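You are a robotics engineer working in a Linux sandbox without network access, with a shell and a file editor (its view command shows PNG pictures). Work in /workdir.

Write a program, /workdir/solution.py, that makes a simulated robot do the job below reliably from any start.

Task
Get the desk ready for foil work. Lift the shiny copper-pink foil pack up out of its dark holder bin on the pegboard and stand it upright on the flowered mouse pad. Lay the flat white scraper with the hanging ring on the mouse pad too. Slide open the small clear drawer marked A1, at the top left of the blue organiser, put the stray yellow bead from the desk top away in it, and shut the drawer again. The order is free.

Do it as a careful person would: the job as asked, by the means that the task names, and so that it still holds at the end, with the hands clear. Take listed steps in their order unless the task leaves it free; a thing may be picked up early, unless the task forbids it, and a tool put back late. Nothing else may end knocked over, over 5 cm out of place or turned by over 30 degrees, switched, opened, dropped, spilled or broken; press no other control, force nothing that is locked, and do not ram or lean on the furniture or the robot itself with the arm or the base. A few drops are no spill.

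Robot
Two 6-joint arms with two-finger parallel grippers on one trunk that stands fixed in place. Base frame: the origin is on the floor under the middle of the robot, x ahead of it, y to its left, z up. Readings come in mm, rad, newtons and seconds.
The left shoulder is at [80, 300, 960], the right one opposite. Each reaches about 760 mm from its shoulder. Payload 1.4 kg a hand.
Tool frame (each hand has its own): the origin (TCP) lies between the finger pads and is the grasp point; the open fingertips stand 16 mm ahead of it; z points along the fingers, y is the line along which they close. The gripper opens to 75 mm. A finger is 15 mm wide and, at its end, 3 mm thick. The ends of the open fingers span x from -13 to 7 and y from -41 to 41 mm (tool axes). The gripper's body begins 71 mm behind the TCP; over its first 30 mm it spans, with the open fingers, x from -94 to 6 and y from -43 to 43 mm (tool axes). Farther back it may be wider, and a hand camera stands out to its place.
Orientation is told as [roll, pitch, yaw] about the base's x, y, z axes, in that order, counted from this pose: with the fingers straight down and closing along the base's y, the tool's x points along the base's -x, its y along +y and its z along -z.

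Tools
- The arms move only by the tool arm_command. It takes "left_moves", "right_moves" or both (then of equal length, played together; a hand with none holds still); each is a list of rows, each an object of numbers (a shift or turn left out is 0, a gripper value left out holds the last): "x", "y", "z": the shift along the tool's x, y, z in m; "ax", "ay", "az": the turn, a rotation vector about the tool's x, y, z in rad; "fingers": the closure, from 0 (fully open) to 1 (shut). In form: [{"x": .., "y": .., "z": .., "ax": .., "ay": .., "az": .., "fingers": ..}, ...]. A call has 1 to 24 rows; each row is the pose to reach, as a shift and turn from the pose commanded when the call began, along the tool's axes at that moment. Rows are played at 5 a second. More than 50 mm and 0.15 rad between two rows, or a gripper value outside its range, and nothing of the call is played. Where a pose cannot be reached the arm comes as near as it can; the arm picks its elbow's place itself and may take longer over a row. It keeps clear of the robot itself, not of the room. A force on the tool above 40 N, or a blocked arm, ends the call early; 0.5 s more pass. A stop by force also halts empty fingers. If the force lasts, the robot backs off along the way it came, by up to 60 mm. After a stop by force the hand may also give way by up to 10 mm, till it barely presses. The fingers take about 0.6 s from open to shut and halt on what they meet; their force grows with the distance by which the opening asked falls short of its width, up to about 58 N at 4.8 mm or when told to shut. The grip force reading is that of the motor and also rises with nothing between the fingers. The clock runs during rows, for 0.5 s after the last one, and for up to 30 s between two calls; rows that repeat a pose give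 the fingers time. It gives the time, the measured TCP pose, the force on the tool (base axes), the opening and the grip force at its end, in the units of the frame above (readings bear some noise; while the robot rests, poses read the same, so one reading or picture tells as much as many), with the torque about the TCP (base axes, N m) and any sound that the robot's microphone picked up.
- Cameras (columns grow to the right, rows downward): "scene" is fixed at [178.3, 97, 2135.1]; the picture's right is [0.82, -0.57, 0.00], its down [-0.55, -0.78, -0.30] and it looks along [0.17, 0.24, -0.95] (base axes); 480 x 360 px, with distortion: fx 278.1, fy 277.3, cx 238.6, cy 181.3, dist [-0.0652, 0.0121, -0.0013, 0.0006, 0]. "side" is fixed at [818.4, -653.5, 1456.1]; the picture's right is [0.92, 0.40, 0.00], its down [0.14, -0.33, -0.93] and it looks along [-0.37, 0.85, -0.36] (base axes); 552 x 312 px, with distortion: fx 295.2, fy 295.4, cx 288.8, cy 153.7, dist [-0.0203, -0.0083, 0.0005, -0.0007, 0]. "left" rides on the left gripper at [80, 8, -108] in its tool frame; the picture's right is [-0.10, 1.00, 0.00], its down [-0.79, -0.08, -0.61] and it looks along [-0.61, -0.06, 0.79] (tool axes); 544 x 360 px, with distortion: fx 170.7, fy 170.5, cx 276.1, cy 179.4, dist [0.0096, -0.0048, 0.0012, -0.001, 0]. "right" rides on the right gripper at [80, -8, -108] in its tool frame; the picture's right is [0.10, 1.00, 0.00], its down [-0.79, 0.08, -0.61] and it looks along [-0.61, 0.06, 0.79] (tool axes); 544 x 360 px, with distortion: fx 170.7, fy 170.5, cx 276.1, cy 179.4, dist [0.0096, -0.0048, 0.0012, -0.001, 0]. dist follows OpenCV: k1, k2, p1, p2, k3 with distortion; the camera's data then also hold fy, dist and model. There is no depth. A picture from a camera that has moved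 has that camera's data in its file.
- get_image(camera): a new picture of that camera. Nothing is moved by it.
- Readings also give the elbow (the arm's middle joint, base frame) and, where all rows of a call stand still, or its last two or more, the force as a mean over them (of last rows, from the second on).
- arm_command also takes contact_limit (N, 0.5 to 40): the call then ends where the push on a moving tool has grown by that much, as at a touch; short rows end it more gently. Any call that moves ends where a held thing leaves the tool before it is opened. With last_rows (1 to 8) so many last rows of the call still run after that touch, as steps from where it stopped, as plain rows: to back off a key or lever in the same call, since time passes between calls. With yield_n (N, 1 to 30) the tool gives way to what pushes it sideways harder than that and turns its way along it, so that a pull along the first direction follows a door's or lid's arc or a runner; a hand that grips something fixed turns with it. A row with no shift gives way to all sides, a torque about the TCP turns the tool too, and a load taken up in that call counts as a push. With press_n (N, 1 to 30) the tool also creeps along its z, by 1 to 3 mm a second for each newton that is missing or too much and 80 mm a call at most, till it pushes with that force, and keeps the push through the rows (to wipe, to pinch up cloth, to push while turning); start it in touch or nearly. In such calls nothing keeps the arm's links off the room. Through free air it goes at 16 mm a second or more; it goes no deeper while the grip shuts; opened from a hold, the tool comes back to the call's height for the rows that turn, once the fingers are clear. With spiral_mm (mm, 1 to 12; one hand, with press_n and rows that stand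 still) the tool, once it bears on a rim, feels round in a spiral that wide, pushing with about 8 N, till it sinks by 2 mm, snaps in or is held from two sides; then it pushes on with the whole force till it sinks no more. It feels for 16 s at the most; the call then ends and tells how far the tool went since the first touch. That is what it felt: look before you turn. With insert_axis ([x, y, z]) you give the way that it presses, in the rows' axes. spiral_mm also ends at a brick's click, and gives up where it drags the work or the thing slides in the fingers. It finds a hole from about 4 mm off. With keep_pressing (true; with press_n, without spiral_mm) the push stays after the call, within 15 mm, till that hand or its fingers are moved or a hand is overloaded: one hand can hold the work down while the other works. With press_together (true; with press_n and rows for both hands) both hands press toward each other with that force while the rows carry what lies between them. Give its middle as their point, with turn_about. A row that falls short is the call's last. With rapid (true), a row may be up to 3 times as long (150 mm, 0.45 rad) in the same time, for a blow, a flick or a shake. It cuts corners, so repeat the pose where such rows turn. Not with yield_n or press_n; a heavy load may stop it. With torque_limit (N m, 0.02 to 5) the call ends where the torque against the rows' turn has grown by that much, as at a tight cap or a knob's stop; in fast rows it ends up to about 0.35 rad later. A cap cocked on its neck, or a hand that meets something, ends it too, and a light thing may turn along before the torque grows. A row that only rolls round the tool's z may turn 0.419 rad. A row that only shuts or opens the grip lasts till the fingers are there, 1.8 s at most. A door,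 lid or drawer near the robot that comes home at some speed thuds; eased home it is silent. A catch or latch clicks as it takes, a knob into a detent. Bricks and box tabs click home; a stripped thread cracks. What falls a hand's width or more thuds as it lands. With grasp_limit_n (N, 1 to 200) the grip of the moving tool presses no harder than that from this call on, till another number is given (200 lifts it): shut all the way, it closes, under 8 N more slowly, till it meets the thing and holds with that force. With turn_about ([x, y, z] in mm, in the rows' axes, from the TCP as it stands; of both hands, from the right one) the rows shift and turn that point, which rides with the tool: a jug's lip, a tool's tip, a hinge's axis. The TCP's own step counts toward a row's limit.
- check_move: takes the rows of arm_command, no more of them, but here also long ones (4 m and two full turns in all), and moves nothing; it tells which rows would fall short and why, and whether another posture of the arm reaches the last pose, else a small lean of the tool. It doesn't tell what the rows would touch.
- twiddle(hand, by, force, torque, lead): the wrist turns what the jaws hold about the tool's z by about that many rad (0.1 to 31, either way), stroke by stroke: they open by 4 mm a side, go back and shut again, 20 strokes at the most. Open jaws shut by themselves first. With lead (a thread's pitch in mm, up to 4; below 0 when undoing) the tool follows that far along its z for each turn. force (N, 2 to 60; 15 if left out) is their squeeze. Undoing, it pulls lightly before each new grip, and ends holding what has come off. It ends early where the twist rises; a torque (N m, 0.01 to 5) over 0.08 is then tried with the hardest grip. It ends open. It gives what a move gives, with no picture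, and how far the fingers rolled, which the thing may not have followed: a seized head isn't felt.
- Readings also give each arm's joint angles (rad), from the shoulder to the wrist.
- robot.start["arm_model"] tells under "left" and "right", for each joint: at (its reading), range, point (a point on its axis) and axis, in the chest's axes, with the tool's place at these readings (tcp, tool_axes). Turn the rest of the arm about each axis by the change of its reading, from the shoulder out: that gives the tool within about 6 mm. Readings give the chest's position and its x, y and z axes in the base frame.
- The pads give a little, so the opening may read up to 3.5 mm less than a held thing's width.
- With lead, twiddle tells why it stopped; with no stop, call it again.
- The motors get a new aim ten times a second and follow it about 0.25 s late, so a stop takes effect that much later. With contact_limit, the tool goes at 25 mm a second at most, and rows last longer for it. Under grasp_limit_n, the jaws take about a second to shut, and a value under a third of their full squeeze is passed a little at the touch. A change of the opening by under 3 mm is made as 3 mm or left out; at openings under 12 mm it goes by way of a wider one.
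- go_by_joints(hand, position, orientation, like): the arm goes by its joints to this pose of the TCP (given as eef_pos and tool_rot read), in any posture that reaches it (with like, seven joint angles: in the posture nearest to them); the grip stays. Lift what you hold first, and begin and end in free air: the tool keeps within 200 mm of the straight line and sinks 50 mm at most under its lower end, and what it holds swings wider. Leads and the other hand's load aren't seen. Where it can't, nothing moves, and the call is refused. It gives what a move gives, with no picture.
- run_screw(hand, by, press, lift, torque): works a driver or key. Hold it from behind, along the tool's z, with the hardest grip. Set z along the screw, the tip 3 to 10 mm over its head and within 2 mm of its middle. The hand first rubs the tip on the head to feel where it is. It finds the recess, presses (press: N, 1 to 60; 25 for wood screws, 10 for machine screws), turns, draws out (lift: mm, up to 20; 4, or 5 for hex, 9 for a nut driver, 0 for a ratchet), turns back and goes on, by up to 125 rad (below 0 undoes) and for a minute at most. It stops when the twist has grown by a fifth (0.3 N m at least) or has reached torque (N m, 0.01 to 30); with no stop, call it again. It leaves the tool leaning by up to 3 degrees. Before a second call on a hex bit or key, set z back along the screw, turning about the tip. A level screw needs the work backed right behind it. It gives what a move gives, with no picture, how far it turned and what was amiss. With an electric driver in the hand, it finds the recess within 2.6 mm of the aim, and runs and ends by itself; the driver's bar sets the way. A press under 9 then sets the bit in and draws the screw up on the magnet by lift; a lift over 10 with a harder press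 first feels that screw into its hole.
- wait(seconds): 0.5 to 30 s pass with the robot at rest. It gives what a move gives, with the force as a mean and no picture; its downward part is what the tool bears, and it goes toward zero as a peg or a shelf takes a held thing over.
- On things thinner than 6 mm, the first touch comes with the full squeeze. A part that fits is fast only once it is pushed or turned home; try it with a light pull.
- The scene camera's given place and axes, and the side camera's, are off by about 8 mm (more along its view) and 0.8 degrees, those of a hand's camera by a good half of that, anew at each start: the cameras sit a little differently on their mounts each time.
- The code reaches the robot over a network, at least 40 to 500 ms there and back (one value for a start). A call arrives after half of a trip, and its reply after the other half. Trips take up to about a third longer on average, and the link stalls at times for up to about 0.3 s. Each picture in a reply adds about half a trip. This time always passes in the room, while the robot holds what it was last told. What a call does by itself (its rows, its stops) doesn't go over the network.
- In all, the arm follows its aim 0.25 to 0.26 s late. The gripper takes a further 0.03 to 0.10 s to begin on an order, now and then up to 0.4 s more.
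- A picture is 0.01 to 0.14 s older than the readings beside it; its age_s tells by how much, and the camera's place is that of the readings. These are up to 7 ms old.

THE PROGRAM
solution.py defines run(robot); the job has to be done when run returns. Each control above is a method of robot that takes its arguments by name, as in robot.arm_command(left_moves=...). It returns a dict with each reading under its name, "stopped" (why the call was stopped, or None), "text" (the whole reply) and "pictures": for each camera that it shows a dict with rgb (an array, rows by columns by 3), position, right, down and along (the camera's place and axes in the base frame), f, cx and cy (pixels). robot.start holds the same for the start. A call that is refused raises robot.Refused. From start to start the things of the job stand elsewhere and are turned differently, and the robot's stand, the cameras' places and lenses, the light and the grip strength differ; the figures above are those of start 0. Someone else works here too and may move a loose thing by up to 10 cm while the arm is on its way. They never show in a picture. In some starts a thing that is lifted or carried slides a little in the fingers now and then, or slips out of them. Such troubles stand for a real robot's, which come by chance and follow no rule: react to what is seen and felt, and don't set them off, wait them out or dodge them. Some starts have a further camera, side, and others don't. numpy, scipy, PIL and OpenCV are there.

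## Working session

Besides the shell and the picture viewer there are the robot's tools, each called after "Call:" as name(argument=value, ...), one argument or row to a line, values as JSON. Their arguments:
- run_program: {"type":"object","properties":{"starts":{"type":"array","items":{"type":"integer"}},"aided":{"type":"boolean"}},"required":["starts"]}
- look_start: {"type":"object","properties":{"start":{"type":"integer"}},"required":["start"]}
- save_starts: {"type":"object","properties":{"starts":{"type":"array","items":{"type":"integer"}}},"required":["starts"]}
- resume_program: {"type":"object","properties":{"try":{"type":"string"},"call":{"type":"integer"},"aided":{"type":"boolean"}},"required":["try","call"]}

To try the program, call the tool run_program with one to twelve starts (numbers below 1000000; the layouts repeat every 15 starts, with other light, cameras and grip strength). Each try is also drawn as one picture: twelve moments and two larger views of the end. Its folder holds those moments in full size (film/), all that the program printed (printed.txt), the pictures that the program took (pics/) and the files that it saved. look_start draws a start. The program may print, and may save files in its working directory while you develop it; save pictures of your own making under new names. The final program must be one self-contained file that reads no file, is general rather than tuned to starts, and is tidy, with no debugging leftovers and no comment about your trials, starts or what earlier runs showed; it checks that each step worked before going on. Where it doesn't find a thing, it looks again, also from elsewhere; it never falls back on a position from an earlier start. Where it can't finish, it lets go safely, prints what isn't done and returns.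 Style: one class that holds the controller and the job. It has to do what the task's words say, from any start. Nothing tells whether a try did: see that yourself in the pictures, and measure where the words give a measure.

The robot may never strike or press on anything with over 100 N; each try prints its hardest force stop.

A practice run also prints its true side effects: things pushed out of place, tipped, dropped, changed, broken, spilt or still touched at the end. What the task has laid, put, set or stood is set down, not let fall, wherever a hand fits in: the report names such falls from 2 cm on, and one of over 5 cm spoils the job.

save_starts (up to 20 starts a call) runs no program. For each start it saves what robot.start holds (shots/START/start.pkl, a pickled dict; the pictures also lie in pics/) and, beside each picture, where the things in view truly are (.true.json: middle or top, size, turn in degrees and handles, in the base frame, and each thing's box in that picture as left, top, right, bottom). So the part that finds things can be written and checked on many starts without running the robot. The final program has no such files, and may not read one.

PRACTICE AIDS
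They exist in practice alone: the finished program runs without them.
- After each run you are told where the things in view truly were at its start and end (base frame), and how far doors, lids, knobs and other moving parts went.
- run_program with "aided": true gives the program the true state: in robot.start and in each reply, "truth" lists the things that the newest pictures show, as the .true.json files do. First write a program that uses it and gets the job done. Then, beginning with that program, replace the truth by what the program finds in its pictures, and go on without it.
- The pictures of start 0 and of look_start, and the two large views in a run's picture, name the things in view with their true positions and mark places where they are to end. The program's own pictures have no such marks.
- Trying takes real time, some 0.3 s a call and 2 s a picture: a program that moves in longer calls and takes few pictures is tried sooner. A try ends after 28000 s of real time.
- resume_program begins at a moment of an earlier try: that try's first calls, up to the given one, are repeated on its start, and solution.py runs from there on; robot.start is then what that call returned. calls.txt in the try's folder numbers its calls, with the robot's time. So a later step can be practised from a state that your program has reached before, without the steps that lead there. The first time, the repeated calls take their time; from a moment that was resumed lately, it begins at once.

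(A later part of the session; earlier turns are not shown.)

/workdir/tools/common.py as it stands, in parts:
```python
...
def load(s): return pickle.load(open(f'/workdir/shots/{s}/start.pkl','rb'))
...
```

Call:
run_program(
  starts=[323,324,325,326,327,328,329,330],
)

```text
start 323: the program ran to its end; ended at 380 s after 287 calls; force stops 0; side effects: none; picture: runs/033_start323/film.png
truly, at the start (base frame, mm): foil flake pack middle [320.0, 658.0, 1244.0], turned -45.0 degrees; mouse pad middle [460.0, -26.0, 736.0], turned 154.0 degrees; scraper middle [362.0, 220.0, 739.0], turned -45.0 degrees; bead organiser drawer middle [589.0, 283.0, 907.0], slid to 0.0 (shut 0.0, open 101.0); chunky bead middle [249.0, 71.0, 743.0], turned 7.0 degrees; spray glue can middle [615.0, -325.0, 870.0], turned -45.0 degrees; two-way radio volume knob middle [492.0, 443.0, 883.0], turned to 0.0 degrees (shut 0.0, open 120.0); two-way radio talk button middle [466.0, 474.0, 837.0], slid to -0.0 (shut 0.0, open 3.0); two-way radio volume knob middle [444.0, 499.0, 883.0], turned to 0.0 degrees (shut 0.0, open 120.0); two-way radio middle [484.0, 453.0, 872.0], turned -49.0 degrees; two-way radio volume knob middle [542.0, 386.0, 883.0], turned to 0.0 degrees (shut 0.0, open 120.0); two-way radio middle [533.0, 396.0, 872.0], turned -49.0 degrees; two-way radio middle [435.0, 509.0, 872.0], turned -49.0 degrees; two-way radio talk button middle [417.0, 530.0, 837.0], slid to -0.0 (shut 0.0, open 3.0); two-way radio volume knob middle [395.0, 556.0, 883.0], turned to 0.0 degrees (shut 0.0, open 120.0); radio charger middle [460.0, 481.0, 757.0], turned -49.0 degrees
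truly, at the end (base frame, mm): foil flake pack middle [384.0, -16.0, 803.0], turned -134.0 degrees; mouse pad middle [460.0, -26.0, 736.0], turned 154.0 degrees; scraper middle [482.0, 11.0, 742.0], turned -115.0 degrees; bead organiser drawer middle [590.0, 283.0, 907.0], slid to 0.0 (shut 0.0, open 101.0); chunky bead middle [592.0, 278.0, 907.0], turned 66.0 degrees; spray glue can middle [615.0, -325.0, 870.0], turned -45.0 degrees; hand cream tube middle [554.0, 260.0, 1000.0], turned -61.0 degrees; sealed snap tub middle [661.0, -400.0, 834.0], turned -48.0 degrees; bead tube middle [570.0, 280.0, 857.0], turned 30.0 degrees; two-way radio volume knob middle [492.0, 443.0, 883.0], turned to 0.0 degrees (shut 0.0, open 120.0); two-way radio volume knob middle [542.0, 386.0, 883.0], turned to 0.0 degrees (shut 0.0, open 120.0); sealed snap tub middle [661.0, -400.0, 768.0], turned -43.0 degrees; bead tube middle [608.0, 213.0, 907.0], turned 28.0 degrees; bead organiser drawer middle [590.0, 283.0, 858.0], slid to 0.0 (shut 0.0, open 101.0); bead tube middle [570.0, 280.0, 808.0], turned 30.0 degrees; two-way radio middle [533.0, 396.0, 872.0], turned -49.0 degrees
truly, parts that move: bead organiser drawer slides from 0 (shut) to 101 (open) mm: 0 at the start, 0 to 86.7 on the way, 0 at the end; two-way radio volume knob turns from 0 (shut) to 120 (open) degrees: 0 at the start, 0 to 0 on the way, 0 at the end; two-way radio talk button slides from 0 (shut) to 3 (open) mm: -0 at the start, -0 to -0 on the way, -0 at the end; two-way radio volume knob turns from 0 (shut) to 120 (open) degrees: 0 at the start, 0 to 0 on the way, 0 at the end; two-way radio volume knob turns from 0 (shut) to 120 (open) degrees: 0 at the start, 0 to 0 on the way, 0 at the end; two-way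 radio volume knob turns from 0 (shut) to 120 (open) degrees: 0 at the start, 0 to 0 on the way, 0 at the end; two-way radio volume knob turns from 0 (shut) to 120 (open) degrees: 0 at the start, 0 to 0 on the way, 0 at the end; pliers moving handle turns from 0 (shut) to 35 (open) degrees: -0 at the start, -0 to -0 on the way, -0 at the end
The desk is ready.

start 324: the program ran to its end; ended at 330 s after 287 calls; force stops 0; side effects: none; picture: runs/033_start324/film.png
truly, at the start (base frame, mm): foil flake pack middle [356.0, 623.0, 1244.0], turned -45.0 degrees; mouse pad middle [450.0, -132.0, 736.0], turned -141.0 degrees; scraper middle [397.0, 185.0, 739.0], turned -45.0 degrees; bead organiser drawer middle [625.0, 248.0, 907.0], slid to 0.0 (shut 0.0, open 101.0); chunky bead middle [294.0, 13.0, 743.0], turned -180.0 degrees; two-way radio talk button middle [501.0, 439.0, 837.0], slid to -0.0 (shut 0.0, open 3.0); two-way radio middle [519.0, 418.0, 872.0], turned -49.0 degrees; two-way radio volume knob middle [479.0, 464.0, 883.0], turned to 0.0 degrees (shut 0.0, open 120.0); two-way radio middle [568.0, 361.0, 872.0], turned -49.0 degrees; two-way radio middle [471.0, 473.0, 872.0], turned -49.0 degrees; two-way radio talk button middle [452.0, 495.0, 837.0], slid to -0.0 (shut 0.0, open 3.0); radio charger middle [495.0, 445.0, 757.0], turned -49.0 degrees; two-way radio volume knob middle [430.0, 520.0, 883.0], turned to 0.0 degrees (shut 0.0, open 120.0); bead organiser drawer middle [625.0, 248.0, 858.0], slid to 0.0 (shut 0.0, open 101.0); hand cream tube middle [589.0, 225.0, 1000.0], turned -61.0 degrees; two-way radio middle [421.0, 530.0, 872.0], turned -49.0 degrees
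truly, at the end (base frame, mm): foil flake pack middle [440.0, -152.0, 803.0], turned -140.0 degrees; mouse pad middle [450.0, -132.0, 736.0], turned -141.0 degrees; scraper middle [504.0, -83.0, 742.0], turned -141.0 degrees; bead organiser drawer middle [625.0, 248.0, 907.0], slid to 0.0 (shut 0.0, open 101.0); spray glue can middle [651.0, -361.0, 870.0], turned -45.0 degrees; hand cream tube middle [589.0, 225.0, 1000.0], turned -61.0 degrees; two-way radio middle [519.0, 418.0, 872.0], turned -49.0 degrees; sealed snap tub middle [697.0, -435.0, 834.0], turned -48.0 degrees; two-way radio middle [471.0, 473.0, 872.0], turned -49.0 degrees; two-way radio middle [568.0, 361.0, 872.0], turned -49.0 degrees; sealed snap tub middle [697.0, -435.0, 768.0], turned -43.0 degrees; bead organiser drawer middle [625.0, 248.0, 858.0], slid to 0.0 (shut 0.0, open 101.0); two-way radio middle [421.0, 530.0, 872.0], turned -49.0 degrees; bead organiser drawer middle [625.0, 248.0, 809.0], slid to 0.0 (shut 0.0, open 101.0); bead tube middle [643.0, 178.0, 857.0], turned 30.0 degrees; radio charger middle [495.0, 445.0, 757.0], turned -49.0 degrees
truly, parts that move: bead organiser drawer slides from 0 (shut) to 101 (open) mm: 0 at the start, 0 to 87 on the way, 0 at the end; two-way radio talk button slides from 0 (shut) to 3 (open) mm: -0 at the start, -0 to -0 on the way, -0 at the end; two-way radio volume knob turns from 0 (shut) to 120 (open) degrees: 0 at the start, 0 to 0 on the way, 0 at the end; two-way radio volume knob turns from 0 (shut) to 120 (open) degrees: 0 at the start, 0 to 0 on the way, 0 at the end; two-way radio volume knob turns from 0 (shut) to 120 (open) degrees: 0 at the start, 0 to 0 on the way, 0 at the end; two-way radio volume knob turns from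 0 (shut) to 120 (open) degrees: 0 at the start, 0 to 0 on the way, 0 at the end; two-way radio volume knob turns from 0 (shut) to 120 (open) degrees: 0 at the start, 0 to 0 on the way, 0 at the end
The desk is ready.

start 325: the program ran to its end; ended at 283 s after 287 calls; force stops 0; side effects: none; picture: runs/033_start325/film.png
truly, at the start (base frame, mm): foil flake pack middle [426.0, 623.0, 1244.0], turned -45.0 degrees; mouse pad middle [543.0, -76.0, 736.0], turned -114.0 degrees; scraper middle [468.0, 185.0, 739.0], turned -45.0 degrees; bead organiser drawer middle [696.0, 248.0, 907.0], slid to 0.0 (shut 0.0, open 101.0); chunky bead middle [361.0, 12.0, 743.0], turned 127.0 degrees; bead organiser top row first drawer top [697.0, 248.0, 897.0], turned -61.0 degrees; two-way radio volume knob middle [550.0, 464.0, 883.0], turned to 0.0 degrees (shut 0.0, open 120.0); two-way radio middle [590.0, 418.0, 872.0], turned -49.0 degrees; two-way radio middle [541.0, 473.0, 872.0], turned -49.0 degrees; two-way radio talk button middle [523.0, 495.0, 837.0], slid to -0.0 (shut 0.0, open 3.0); two-way radio volume knob middle [501.0, 520.0, 883.0], turned to 0.0 degrees (shut 0.0, open 120.0); two-way radio volume knob middle [648.0, 351.0, 883.0], turned to 0.0 degrees (shut 0.0, open 120.0); two-way radio middle [639.0, 361.0, 872.0], turned -49.0 degrees; two-way radio middle [492.0, 530.0, 872.0], turned -49.0 degrees; radio charger middle [566.0, 445.0, 757.0], turned -49.0 degrees; two-way radio talk button middle [474.0, 551.0, 837.0], slid to -0.0 (shut 0.0, open 3.0)
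truly, at the end (base frame, mm): foil flake pack middle [512.0, -91.0, 803.0], turned -132.0 degrees; mouse pad middle [543.0, -78.0, 736.0], turned -114.0 degrees; scraper middle [573.0, -15.0, 742.0], turned -114.0 degrees; bead organiser drawer middle [696.0, 248.0, 907.0], slid to 0.0 (shut 0.0, open 101.0); chunky bead middle [692.0, 243.0, 907.0], turned -171.0 degrees; bead organiser top row first drawer top [697.0, 248.0, 897.0], turned -61.0 degrees; spray glue can middle [721.0, -361.0, 870.0], turned -45.0 degrees; hand cream tube middle [660.0, 225.0, 1000.0], turned -61.0 degrees; two-way radio middle [541.0, 473.0, 872.0], turned -49.0 degrees; two-way radio middle [590.0, 418.0, 872.0], turned -49.0 degrees; two-way radio volume knob middle [648.0, 351.0, 883.0], turned to 0.0 degrees (shut 0.0, open 120.0); two-way radio middle [492.0, 530.0, 872.0], turned -49.0 degrees; bead tube middle [676.0, 245.0, 857.0], turned 30.0 degrees; two-way radio middle [639.0, 361.0, 872.0], turned -49.0 degrees; sealed snap tub middle [767.0, -435.0, 834.0], turned -48.0 degrees; radio charger middle [566.0, 445.0, 757.0], turned -49.0 degrees
truly, parts that move: bead organiser drawer slides from 0 (shut) to 101 (open) mm: 0 at the start, 0 to 86.9 on the way, 0 at the end; two-way radio volume knob turns from 0 (shut) to 120 (open) degrees: 0 at the start, 0 to 0 on the way, 0 at the end; two-way radio talk button slides from 0 (shut) to 3 (open) mm: -0 at the start, -0 to -0 on the way, -0 at the end; two-way radio volume knob turns from 0 (shut) to 120 (open) degrees: 0 at the start, 0 to 0 on the way, 0 at the end; two-way radio volume knob turns from 0 (shut) to 120 (open) degrees: 0 at the start, 0 to 0 on the way, 0 at the end; vinyl plotter go button slides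 from 0 (shut) to 3 (open) mm: -0 at the start, -0 to -0 on the way, -0 at the end; two-way radio volume knob turns from 0 (shut) to 120 (open) degrees: 0 at the start, 0 to 0 on the way, 0 at the end; vinyl plotter load button slides from 0 (shut) to 3 (open) mm: -0 at the start, -0 to -0 on the way, -0 at the end
The desk is ready.

start 326: the program ran to its end; ended at 320 s after 287 calls; force stops 0; side effects: none; picture: runs/033_start326/film.png
truly, at the start (base frame, mm): foil flake pack middle [356.0, 623.0, 1244.0], turned -45.0 degrees; mouse pad middle [494.0, -151.0, 736.0], turned 65.0 degrees; scraper middle [397.0, 185.0, 739.0], turned -45.0 degrees; bead organiser drawer middle [625.0, 248.0, 907.0], slid to 0.0 (shut 0.0, open 101.0); chunky bead middle [301.0, -45.0, 743.0], turned -176.0 degrees; two-way radio talk button middle [501.0, 439.0, 837.0], slid to -0.0 (shut 0.0, open 3.0); two-way radio middle [519.0, 418.0, 872.0], turned -49.0 degrees; two-way radio volume knob middle [479.0, 464.0, 883.0], turned to 0.0 degrees (shut 0.0, open 120.0); two-way radio middle [568.0, 361.0, 872.0], turned -49.0 degrees; two-way radio middle [471.0, 473.0, 872.0], turned -49.0 degrees; two-way radio talk button middle [452.0, 495.0, 837.0], slid to -0.0 (shut 0.0, open 3.0); radio charger middle [495.0, 445.0, 757.0], turned -49.0 degrees; two-way radio volume knob middle [430.0, 520.0, 883.0], turned to 0.0 degrees (shut 0.0, open 120.0); bead organiser drawer middle [625.0, 248.0, 858.0], slid to 0.0 (shut 0.0, open 101.0); hand cream tube middle [589.0, 225.0, 1000.0], turned -61.0 degrees; two-way radio middle [421.0, 530.0, 872.0], turned -49.0 degrees
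truly, at the end (base frame, mm): foil flake pack middle [464.0, -167.0, 803.0], turned -139.0 degrees; mouse pad middle [494.0, -153.0, 736.0], turned 65.0 degrees; scraper middle [526.0, -89.0, 742.0], turned -116.0 degrees; bead organiser drawer middle [625.0, 248.0, 907.0], slid to 0.0 (shut 0.0, open 101.0); spray glue can middle [651.0, -361.0, 870.0], turned -45.0 degrees; hand cream tube middle [589.0, 225.0, 1000.0], turned -61.0 degrees; two-way radio middle [519.0, 418.0, 872.0], turned -49.0 degrees; two-way radio middle [471.0, 473.0, 872.0], turned -49.0 degrees; sealed snap tub middle [697.0, -435.0, 834.0], turned -48.0 degrees; two-way radio middle [568.0, 361.0, 872.0], turned -49.0 degrees; bead organiser drawer middle [625.0, 248.0, 858.0], slid to 0.0 (shut 0.0, open 101.0); sealed snap tub middle [697.0, -435.0, 768.0], turned -43.0 degrees; two-way radio middle [421.0, 530.0, 872.0], turned -49.0 degrees; radio charger middle [495.0, 445.0, 757.0], turned -49.0 degrees; bead organiser drawer middle [625.0, 248.0, 809.0], slid to 0.0 (shut 0.0, open 101.0); bead organiser drawer middle [662.0, 181.0, 907.0], slid to 0.0 (shut 0.0, open 101.0)
truly, parts that move: bead organiser drawer slides from 0 (shut) to 101 (open) mm: 0 at the start, 0 to 86.4 on the way, 0 at the end; two-way radio talk button slides from 0 (shut) to 3 (open) mm: -0 at the start, -0 to -0 on the way, -0 at the end; two-way radio volume knob turns from 0 (shut) to 120 (open) degrees: 0 at the start, 0 to 0 on the way, 0 at the end; two-way radio volume knob turns from 0 (shut) to 120 (open) degrees: 0 at the start, 0 to 0 on the way, 0 at the end; two-way radio volume knob turns from 0 (shut) to 120 (open) degrees: 0 at the start, 0 to 0 on the way, 0 at the end; two-way radio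 volume knob turns from 0 (shut) to 120 (open) degrees: 0 at the start, 0 to 0 on the way, 0 at the end; two-way radio volume knob turns from 0 (shut) to 120 (open) degrees: 0 at the start, 0 to 0 on the way, 0 at the end
The desk is ready.

start 327: the program ran to its end; ended at 275 s after 294 calls; force stops 0; side effects: none; picture: runs/033_start327/film.png
truly, at the start (base frame, mm): foil flake pack middle [462.0, 658.0, 1244.0], turned -45.0 degrees; mouse pad middle [523.0, 26.0, 736.0], turned -123.0 degrees; scraper middle [503.0, 220.0, 739.0], turned -45.0 degrees; bead organiser drawer middle [731.0, 283.0, 907.0], slid to 0.0 (shut 0.0, open 101.0); chunky bead middle [371.0, 91.0, 743.0], turned -154.0 degrees; bead organiser top row first drawer top [732.0, 284.0, 897.0], turned -61.0 degrees; two-way radio volume knob middle [585.0, 499.0, 883.0], turned to 0.0 degrees (shut 0.0, open 120.0); two-way radio volume knob middle [634.0, 443.0, 883.0], turned to 0.0 degrees (shut 0.0, open 120.0); two-way radio middle [625.0, 453.0, 872.0], turned -49.0 degrees; two-way radio middle [577.0, 509.0, 872.0], turned -49.0 degrees; two-way radio talk button middle [558.0, 530.0, 837.0], slid to -0.0 (shut 0.0, open 3.0); vinyl plotter go button middle [382.0, 587.0, 882.0], slid to -0.0 (shut 0.0, open 3.0); two-way radio volume knob middle [536.0, 556.0, 883.0], turned to 0.0 degrees (shut 0.0, open 120.0); two-way radio middle [675.0, 396.0, 872.0], turned -49.0 degrees; radio charger middle [601.0, 481.0, 757.0], turned -49.0 degrees; two-way radio middle [528.0, 565.0, 872.0], turned -49.0 degrees
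truly, at the end (base frame, mm): foil flake pack middle [559.0, 32.0, 803.0], turned -119.0 degrees; mouse pad middle [523.0, 26.0, 736.0], turned -123.0 degrees; scraper middle [487.0, -36.0, 742.0], turned -124.0 degrees; bead organiser drawer middle [731.0, 283.0, 907.0], slid to 0.0 (shut 0.0, open 101.0); chunky bead middle [719.0, 281.0, 907.0], turned -92.0 degrees; bead organiser top row first drawer top [732.0, 284.0, 897.0], turned -61.0 degrees; spray glue can middle [757.0, -325.0, 870.0], turned -45.0 degrees; vinyl plotter go button middle [382.0, 587.0, 882.0], slid to -0.0 (shut 0.0, open 3.0); hand cream tube middle [695.0, 260.0, 1000.0], turned -61.0 degrees; vinyl plotter load button middle [403.0, 608.0, 882.0], slid to -0.0 (shut 0.0, open 3.0); two-way radio volume knob middle [585.0, 499.0, 883.0], turned to 0.0 degrees (shut 0.0, open 120.0); two-way radio volume knob middle [536.0, 556.0, 883.0], turned to 0.0 degrees (shut 0.0, open 120.0); sealed snap tub middle [803.0, -400.0, 834.0], turned -48.0 degrees; two-way radio middle [577.0, 509.0, 872.0], turned -49.0 degrees; two-way radio middle [625.0, 453.0, 872.0], turned -49.0 degrees; vinyl plotter power button middle [424.0, 629.0, 882.0], slid to -0.0 (shut 0.0, open 3.0)
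truly, parts that move: bead organiser drawer slides from 0 (shut) to 101 (open) mm: 0 at the start, 0 to 87.7 on the way, 0 at the end; two-way radio volume knob turns from 0 (shut) to 120 (open) degrees: 0 at the start, 0 to 0 on the way, 0 at the end; two-way radio volume knob turns from 0 (shut) to 120 (open) degrees: 0 at the start, 0 to 0 on the way, 0 at the end; two-way radio talk button slides from 0 (shut) to 3 (open) mm: -0 at the start, -0 to -0 on the way, -0 at the end; vinyl plotter go button slides from 0 (shut) to 3 (open) mm: -0 at the start, -0 to -0 on the way, -0 at the end; two-way radio volume knob turns from 0 (shut) to 120 (open) degrees: 0 at the start, 0 to 0 on the way, 0 at the end; vinyl plotter load button slides from 0 (shut) to 3 (open) mm: -0 at the start, -0 to -0 on the way, -0 at the end; two-way radio volume knob turns from 0 (shut) to 120 (open) degrees: 0 at the start, 0 to 0 on the way, 0 at the end
The desk is ready.

start 328: the program ran to its end; ended at 267 s after 290 calls; force stops 0; side effects: none; picture: runs/033_start328/film.png
truly, at the start (base frame, mm): foil flake pack middle [414.0, 617.0, 1244.0], turned 129.0 degrees; mouse pad middle [551.0, -73.0, 736.0], turned 105.0 degrees; scraper middle [468.0, 185.0, 739.0], turned -45.0 degrees; bead organiser drawer middle [696.0, 248.0, 907.0], slid to 0.0 (shut 0.0, open 101.0); chunky bead middle [343.0, -4.0, 743.0], turned 21.0 degrees; bead organiser top row first drawer top [697.0, 248.0, 897.0], turned -61.0 degrees; two-way radio volume knob middle [550.0, 464.0, 883.0], turned to 0.0 degrees (shut 0.0, open 120.0); two-way radio volume knob middle [598.0, 408.0, 883.0], turned to 0.0 degrees (shut 0.0, open 120.0); two-way radio middle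 [590.0, 418.0, 872.0], turned -49.0 degrees; two-way radio middle [541.0, 473.0, 872.0], turned -49.0 degrees; two-way radio talk button middle [523.0, 495.0, 837.0], slid to -0.0 (shut 0.0, open 3.0); two-way radio volume knob middle [501.0, 520.0, 883.0], turned to 0.0 degrees (shut 0.0, open 120.0); two-way radio volume knob middle [648.0, 351.0, 883.0], turned to 0.0 degrees (shut 0.0, open 120.0); two-way radio middle [639.0, 361.0, 872.0], turned -49.0 degrees; vinyl plotter go button middle [346.0, 552.0, 882.0], slid to -0.0 (shut 0.0, open 3.0); two-way radio middle [492.0, 530.0, 872.0], turned -49.0 degrees
truly, at the end (base frame, mm): foil flake pack middle [567.0, -18.0, 803.0], turned 97.0 degrees; mouse pad middle [551.0, -73.0, 736.0], turned 105.0 degrees; scraper middle [505.0, -87.0, 742.0], turned -163.0 degrees; bead organiser drawer middle [696.0, 248.0, 907.0], slid to 0.0 (shut 0.0, open 101.0); chunky bead middle [692.0, 244.0, 907.0], turned 95.0 degrees; bead organiser top row first drawer top [697.0, 248.0, 897.0], turned -61.0 degrees; spray glue can middle [721.0, -361.0, 870.0], turned -45.0 degrees; vinyl plotter go button middle [346.0, 552.0, 882.0], slid to -0.0 (shut 0.0, open 3.0); hand cream tube middle [660.0, 225.0, 1000.0], turned -61.0 degrees; two-way radio volume knob middle [598.0, 408.0, 883.0], turned to 0.0 degrees (shut 0.0, open 120.0); two-way radio volume knob middle [501.0, 520.0, 883.0], turned to 0.0 degrees (shut 0.0, open 120.0); vinyl plotter load button middle [368.0, 573.0, 882.0], slid to -0.0 (shut 0.0, open 3.0); two-way radio volume knob middle [648.0, 351.0, 883.0], turned to 0.0 degrees (shut 0.0, open 120.0); two-way radio middle [541.0, 473.0, 872.0], turned -49.0 degrees; two-way radio middle [590.0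, 418.0, 872.0], turned -49.0 degrees; two-way radio middle [492.0, 530.0, 872.0], turned -49.0 degrees
truly, parts that move: bead organiser drawer slides from 0 (shut) to 101 (open) mm: 0 at the start, 0 to 85.1 on the way, 0 at the end; two-way radio volume knob turns from 0 (shut) to 120 (open) degrees: 0 at the start, 0 to 0 on the way, 0 at the end; two-way radio volume knob turns from 0 (shut) to 120 (open) degrees: 0 at the start, 0 to 0 on the way, 0 at the end; two-way radio talk button slides from 0 (shut) to 3 (open) mm: -0 at the start, -0 to -0 on the way, -0 at the end; two-way radio volume knob turns from 0 (shut) to 120 (open) degrees: 0 at the start, 0 to 0 on the way, 0 at the end; two-way radio volume knob turns from 0 (shut) to 120 (open) degrees: 0 at the start, 0 to 0 on the way, 0 at the end; vinyl plotter go button slides from 0 (shut) to 3 (open) mm: -0 at the start, -0 to -0 on the way, -0 at the end; vinyl plotter load button slides from 0 (shut) to 3 (open) mm: -0 at the start, -0 to -0 on the way, -0 at the end
The desk is ready.

start 329: the program ran to its end; ended at 387 s after 298 calls; force stops 0; side effects: none; picture: runs/033_start329/film.png
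truly, at the start (base frame, mm): foil flake pack middle [426.0, 694.0, 1244.0], turned -45.0 degrees; mouse pad middle [559.0, -34.0, 736.0], turned -12.0 degrees; scraper middle [468.0, 256.0, 739.0], turned -45.0 degrees; bead organiser drawer middle [696.0, 318.0, 907.0], slid to 0.0 (shut 0.0, open 101.0); chunky bead middle [280.0, 52.0, 743.0], turned 150.0 degrees; two-way radio talk button middle [572.0, 509.0, 837.0], slid to -0.0 (shut 0.0, open 3.0); two-way radio middle [590.0, 488.0, 872.0], turned -49.0 degrees; two-way radio volume knob middle [550.0, 534.0, 883.0], turned to 0.0 degrees (shut 0.0, open 120.0); hand cream tube middle [660.0, 295.0, 1000.0], turned -61.0 degrees; two-way radio middle [639.0, 432.0, 872.0], turned -49.0 degrees; two-way radio middle [541.0, 544.0, 872.0], turned -49.0 degrees; bead organiser drawer middle [696.0, 318.0, 858.0], slid to 0.0 (shut 0.0, open 101.0); two-way radio talk button middle [523.0, 565.0, 837.0], slid to -0.0 (shut 0.0, open 3.0); radio charger middle [566.0, 516.0, 757.0], turned -49.0 degrees; bead organiser drawer middle [696.0, 318.0, 809.0], slid to 0.0 (shut 0.0, open 101.0); two-way radio volume knob middle [501.0, 591.0, 883.0], turned to 0.0 degrees (shut 0.0, open 120.0)
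truly, at the end (base frame, mm): foil flake pack middle [502.0, -66.0, 803.0], turned -171.0 degrees; mouse pad middle [559.0, -34.0, 736.0], turned -12.0 degrees; scraper middle [568.0, 9.0, 742.0], turned -101.0 degrees; bead organiser drawer middle [696.0, 318.0, 907.0], slid to 0.0 (shut 0.0, open 101.0); spray glue can middle [721.0, -290.0, 870.0], turned -45.0 degrees; hand cream tube middle [660.0, 295.0, 1000.0], turned -61.0 degrees; sealed snap tub middle [767.0, -364.0, 834.0], turned -48.0 degrees; sealed snap tub middle [767.0, -364.0, 768.0], turned -43.0 degrees; two-way radio middle [590.0, 488.0, 872.0], turned -49.0 degrees; bead tube middle [677.0, 315.0, 808.0], turned 30.0 degrees; bead organiser drawer middle [696.0, 319.0, 858.0], slid to 0.0 (shut 0.0, open 101.0); two-way radio middle [639.0, 432.0, 872.0], turned -49.0 degrees; two-way radio middle [541.0, 544.0, 872.0], turned -49.0 degrees; bead tube middle [713.0, 249.0, 857.0], turned 30.0 degrees; hand gel bottle middle [728.0, 168.0, 1003.0], turned -45.0 degrees; bead organiser drawer middle [696.0, 319.0, 809.0], slid to 0.0 (shut 0.0, open 101.0)
truly, parts that move: bead organiser drawer slides from 0 (shut) to 101 (open) mm: 0 at the start, 0 to 87.6 on the way, 0 at the end; two-way radio talk button slides from 0 (shut) to 3 (open) mm: -0 at the start, -0 to -0 on the way, -0 at the end; two-way radio volume knob turns from 0 (shut) to 120 (open) degrees: 0 at the start, 0 to 0 on the way, 0 at the end; two-way radio volume knob turns from 0 (shut) to 120 (open) degrees: 0 at the start, 0 to 0 on the way, 0 at the end; two-way radio volume knob turns from 0 (shut) to 120 (open) degrees: 0 at the start, 0 to 0 on the way, 0 at the end; two-way radio volume knob turns from 0 (shut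) to 120 (open) degrees: 0 at the start, 0 to 0 on the way, 0 at the end; two-way radio volume knob turns from 0 (shut) to 120 (open) degrees: 0 at the start, 0 to 0 on the way, 0 at the end
The desk is ready.

start 330: the program ran to its end; ended at 392 s after 319 calls; force stops 0; side effects: none; picture: runs/033_start330/film.png
truly, at the start (base frame, mm): foil flake pack middle [391.0, 658.0, 1244.0], turned -45.0 degrees; mouse pad middle [480.0, -21.0, 736.0], turned -152.0 degrees; scraper middle [432.0, 220.0, 739.0], turned -45.0 degrees; bead organiser drawer middle [660.0, 283.0, 907.0], slid to 0.0 (shut 0.0, open 101.0); chunky bead middle [354.0, 99.0, 743.0], turned -147.0 degrees; bead organiser top row first drawer top [661.0, 284.0, 897.0], turned -61.0 degrees; two-way radio volume knob middle [563.0, 443.0, 883.0], turned to 0.0 degrees (shut 0.0, open 120.0); two-way radio talk button middle [536.0, 474.0, 837.0], slid to -0.0 (shut 0.0, open 3.0); two-way radio middle [555.0, 453.0, 872.0], turned -49.0 degrees; two-way radio volume knob middle [515.0, 499.0, 883.0], turned to 0.0 degrees (shut 0.0, open 120.0); two-way radio middle [604.0, 396.0, 872.0], turned -49.0 degrees; two-way radio middle [506.0, 509.0, 872.0], turned -49.0 degrees; two-way radio talk button middle [488.0, 530.0, 837.0], slid to -0.0 (shut 0.0, open 3.0); hand cream tube middle [624.0, 260.0, 1000.0], turned -61.0 degrees; radio charger middle [530.0, 481.0, 757.0], turned -49.0 degrees; bead organiser drawer middle [660.0, 283.0, 858.0], slid to 0.0 (shut 0.0, open 101.0)
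truly, at the end (base frame, mm): foil flake pack middle [517.0, -29.0, 803.0], turned -127.0 degrees; mouse pad middle [480.0, -21.0, 736.0], turned -152.0 degrees; scraper middle [418.0, -57.0, 742.0], turned -152.0 degrees; bead organiser drawer middle [660.0, 283.0, 907.0], slid to 0.0 (shut 0.0, open 101.0); chunky bead middle [666.0, 283.0, 907.0], turned -87.0 degrees; bead organiser top row first drawer top [661.0, 284.0, 897.0], turned -61.0 degrees; spray glue can middle [686.0, -325.0, 870.0], turned -45.0 degrees; hand cream tube middle [624.0, 260.0, 1000.0], turned -61.0 degrees; two-way radio volume knob middle [515.0, 499.0, 883.0], turned to 0.0 degrees (shut 0.0, open 120.0); sealed snap tub middle [732.0, -400.0, 834.0], turned -48.0 degrees; two-way radio middle [555.0, 453.0, 872.0], turned -49.0 degrees; two-way radio volume knob middle [465.0, 556.0, 883.0], turned to 0.0 degrees (shut 0.0, open 120.0); sealed snap tub middle [732.0, -400.0, 768.0], turned -43.0 degrees; two-way radio middle [604.0, 396.0, 872.0], turned -49.0 degrees; two-way radio middle [506.0, 509.0, 872.0], turned -49.0 degrees; bead organiser drawer middle [660.0, 283.0, 858.0], slid to 0.0 (shut 0.0, open 101.0)
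truly, parts that move: bead organiser drawer slides from 0 (shut) to 101 (open) mm: 0 at the start, 0 to 86.3 on the way, 0 at the end; two-way radio volume knob turns from 0 (shut) to 120 (open) degrees: 0 at the start, 0 to 0 on the way, 0 at the end; two-way radio talk button slides from 0 (shut) to 3 (open) mm: -0 at the start, -0 to -0 on the way, -0 at the end; two-way radio volume knob turns from 0 (shut) to 120 (open) degrees: 0 at the start, 0 to 0 on the way, 0 at the end; two-way radio volume knob turns from 0 (shut) to 120 (open) degrees: 0 at the start, 0 to 0 on the way, 0 at the end; two-way radio volume knob turns from 0 (shut) to 120 (open) degrees: 0 at the start, 0 to 0 on the way, 0 at the end; vinyl plotter go button slides from 0 (shut) to 3 (open) mm: -0 at the start, -0 to -0 on the way, -0 at the end; two-way radio volume knob turns from 0 (shut) to 120 (open) degrees: 0 at the start, 0 to 0 on the way, 0 at the end
lay_scraper: the fingers missed the scraper
The desk is ready.
```

```bash
cd /workdir; md5sum solution.py; cat runs/033_start330/printed.txt; ls runs/033_start330/pics | grep png | tr '\n' ' ' | sed 's/_left.png//g'; echo; head -c 600 runs/033_start330/pics/$(ls runs/033_start330/pics | grep json | sed -n 50p); echo; python - <<'E'
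import glob,json,numpy as np
for f in sorted(glob.glob('/workdir/runs/033_start330/pics/*_left.json'))[44:70:2]:
    j=json.load(open(f)); print(f[-13:-10],np.round(j['position']).tolist(),end=' | ')
E
```

```text
708fb2d3487dd671722dd5a51ebe0d5a  solution.py
lay_scraper: the fingers missed the scraper
The desk is ready.
000 000_right.png 000_scene.png 000_side.png 004 005 009 010 013 014 018 019 023 024 027 028 032 034 037 038 042 043 047 048 051 052 056 057 070 071 075 076 082 083 084 102 103 117 118 129 130 133 134 138 139 142 143 175 176 180 181 184 185 191 192 210 211 219 220 223 224 230 231 247 248 255 256 282 283 286 287 292 293 296 297 299 300 302 304 306 307 321 322 345 346 349 350 353 354 357 358 
{"position": [321.7, 112.8, 970.6], "right": [0.6981, 0.7128, 0.0678], "down": [0.2532, -0.3344, 0.9078], "along": [0.6698, -0.6166, -0.4139], "f": 170.7, "cx": 276.1, "cy": 179.4, "fy": 170.5, "dist": [0.0096, -0.0048, 0.0012, -0.001, 0], "model": "radial", "age_s": 0.046}
175 [424.0, 165.0, 1017.0] | 180 [322.0, 113.0, 971.0] | 184 [235.0, 272.0, 969.0] | 191 [336.0, 137.0, 867.0] | 210 [333.0, 135.0, 815.0] | 219 [322.0, 111.0, 967.0] | 223 [232.0, 274.0, 965.0] | 230 [321.0, 204.0, 865.0] | 247 [319.0, 206.0, 815.0] | 255 [319.0, 111.0, 966.0] | 282 [324.0, 106.0, 966.0] | 286 [280.0, 94.0, 967.0] | 292 [322.0, 111.0, 967.0] | 
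```

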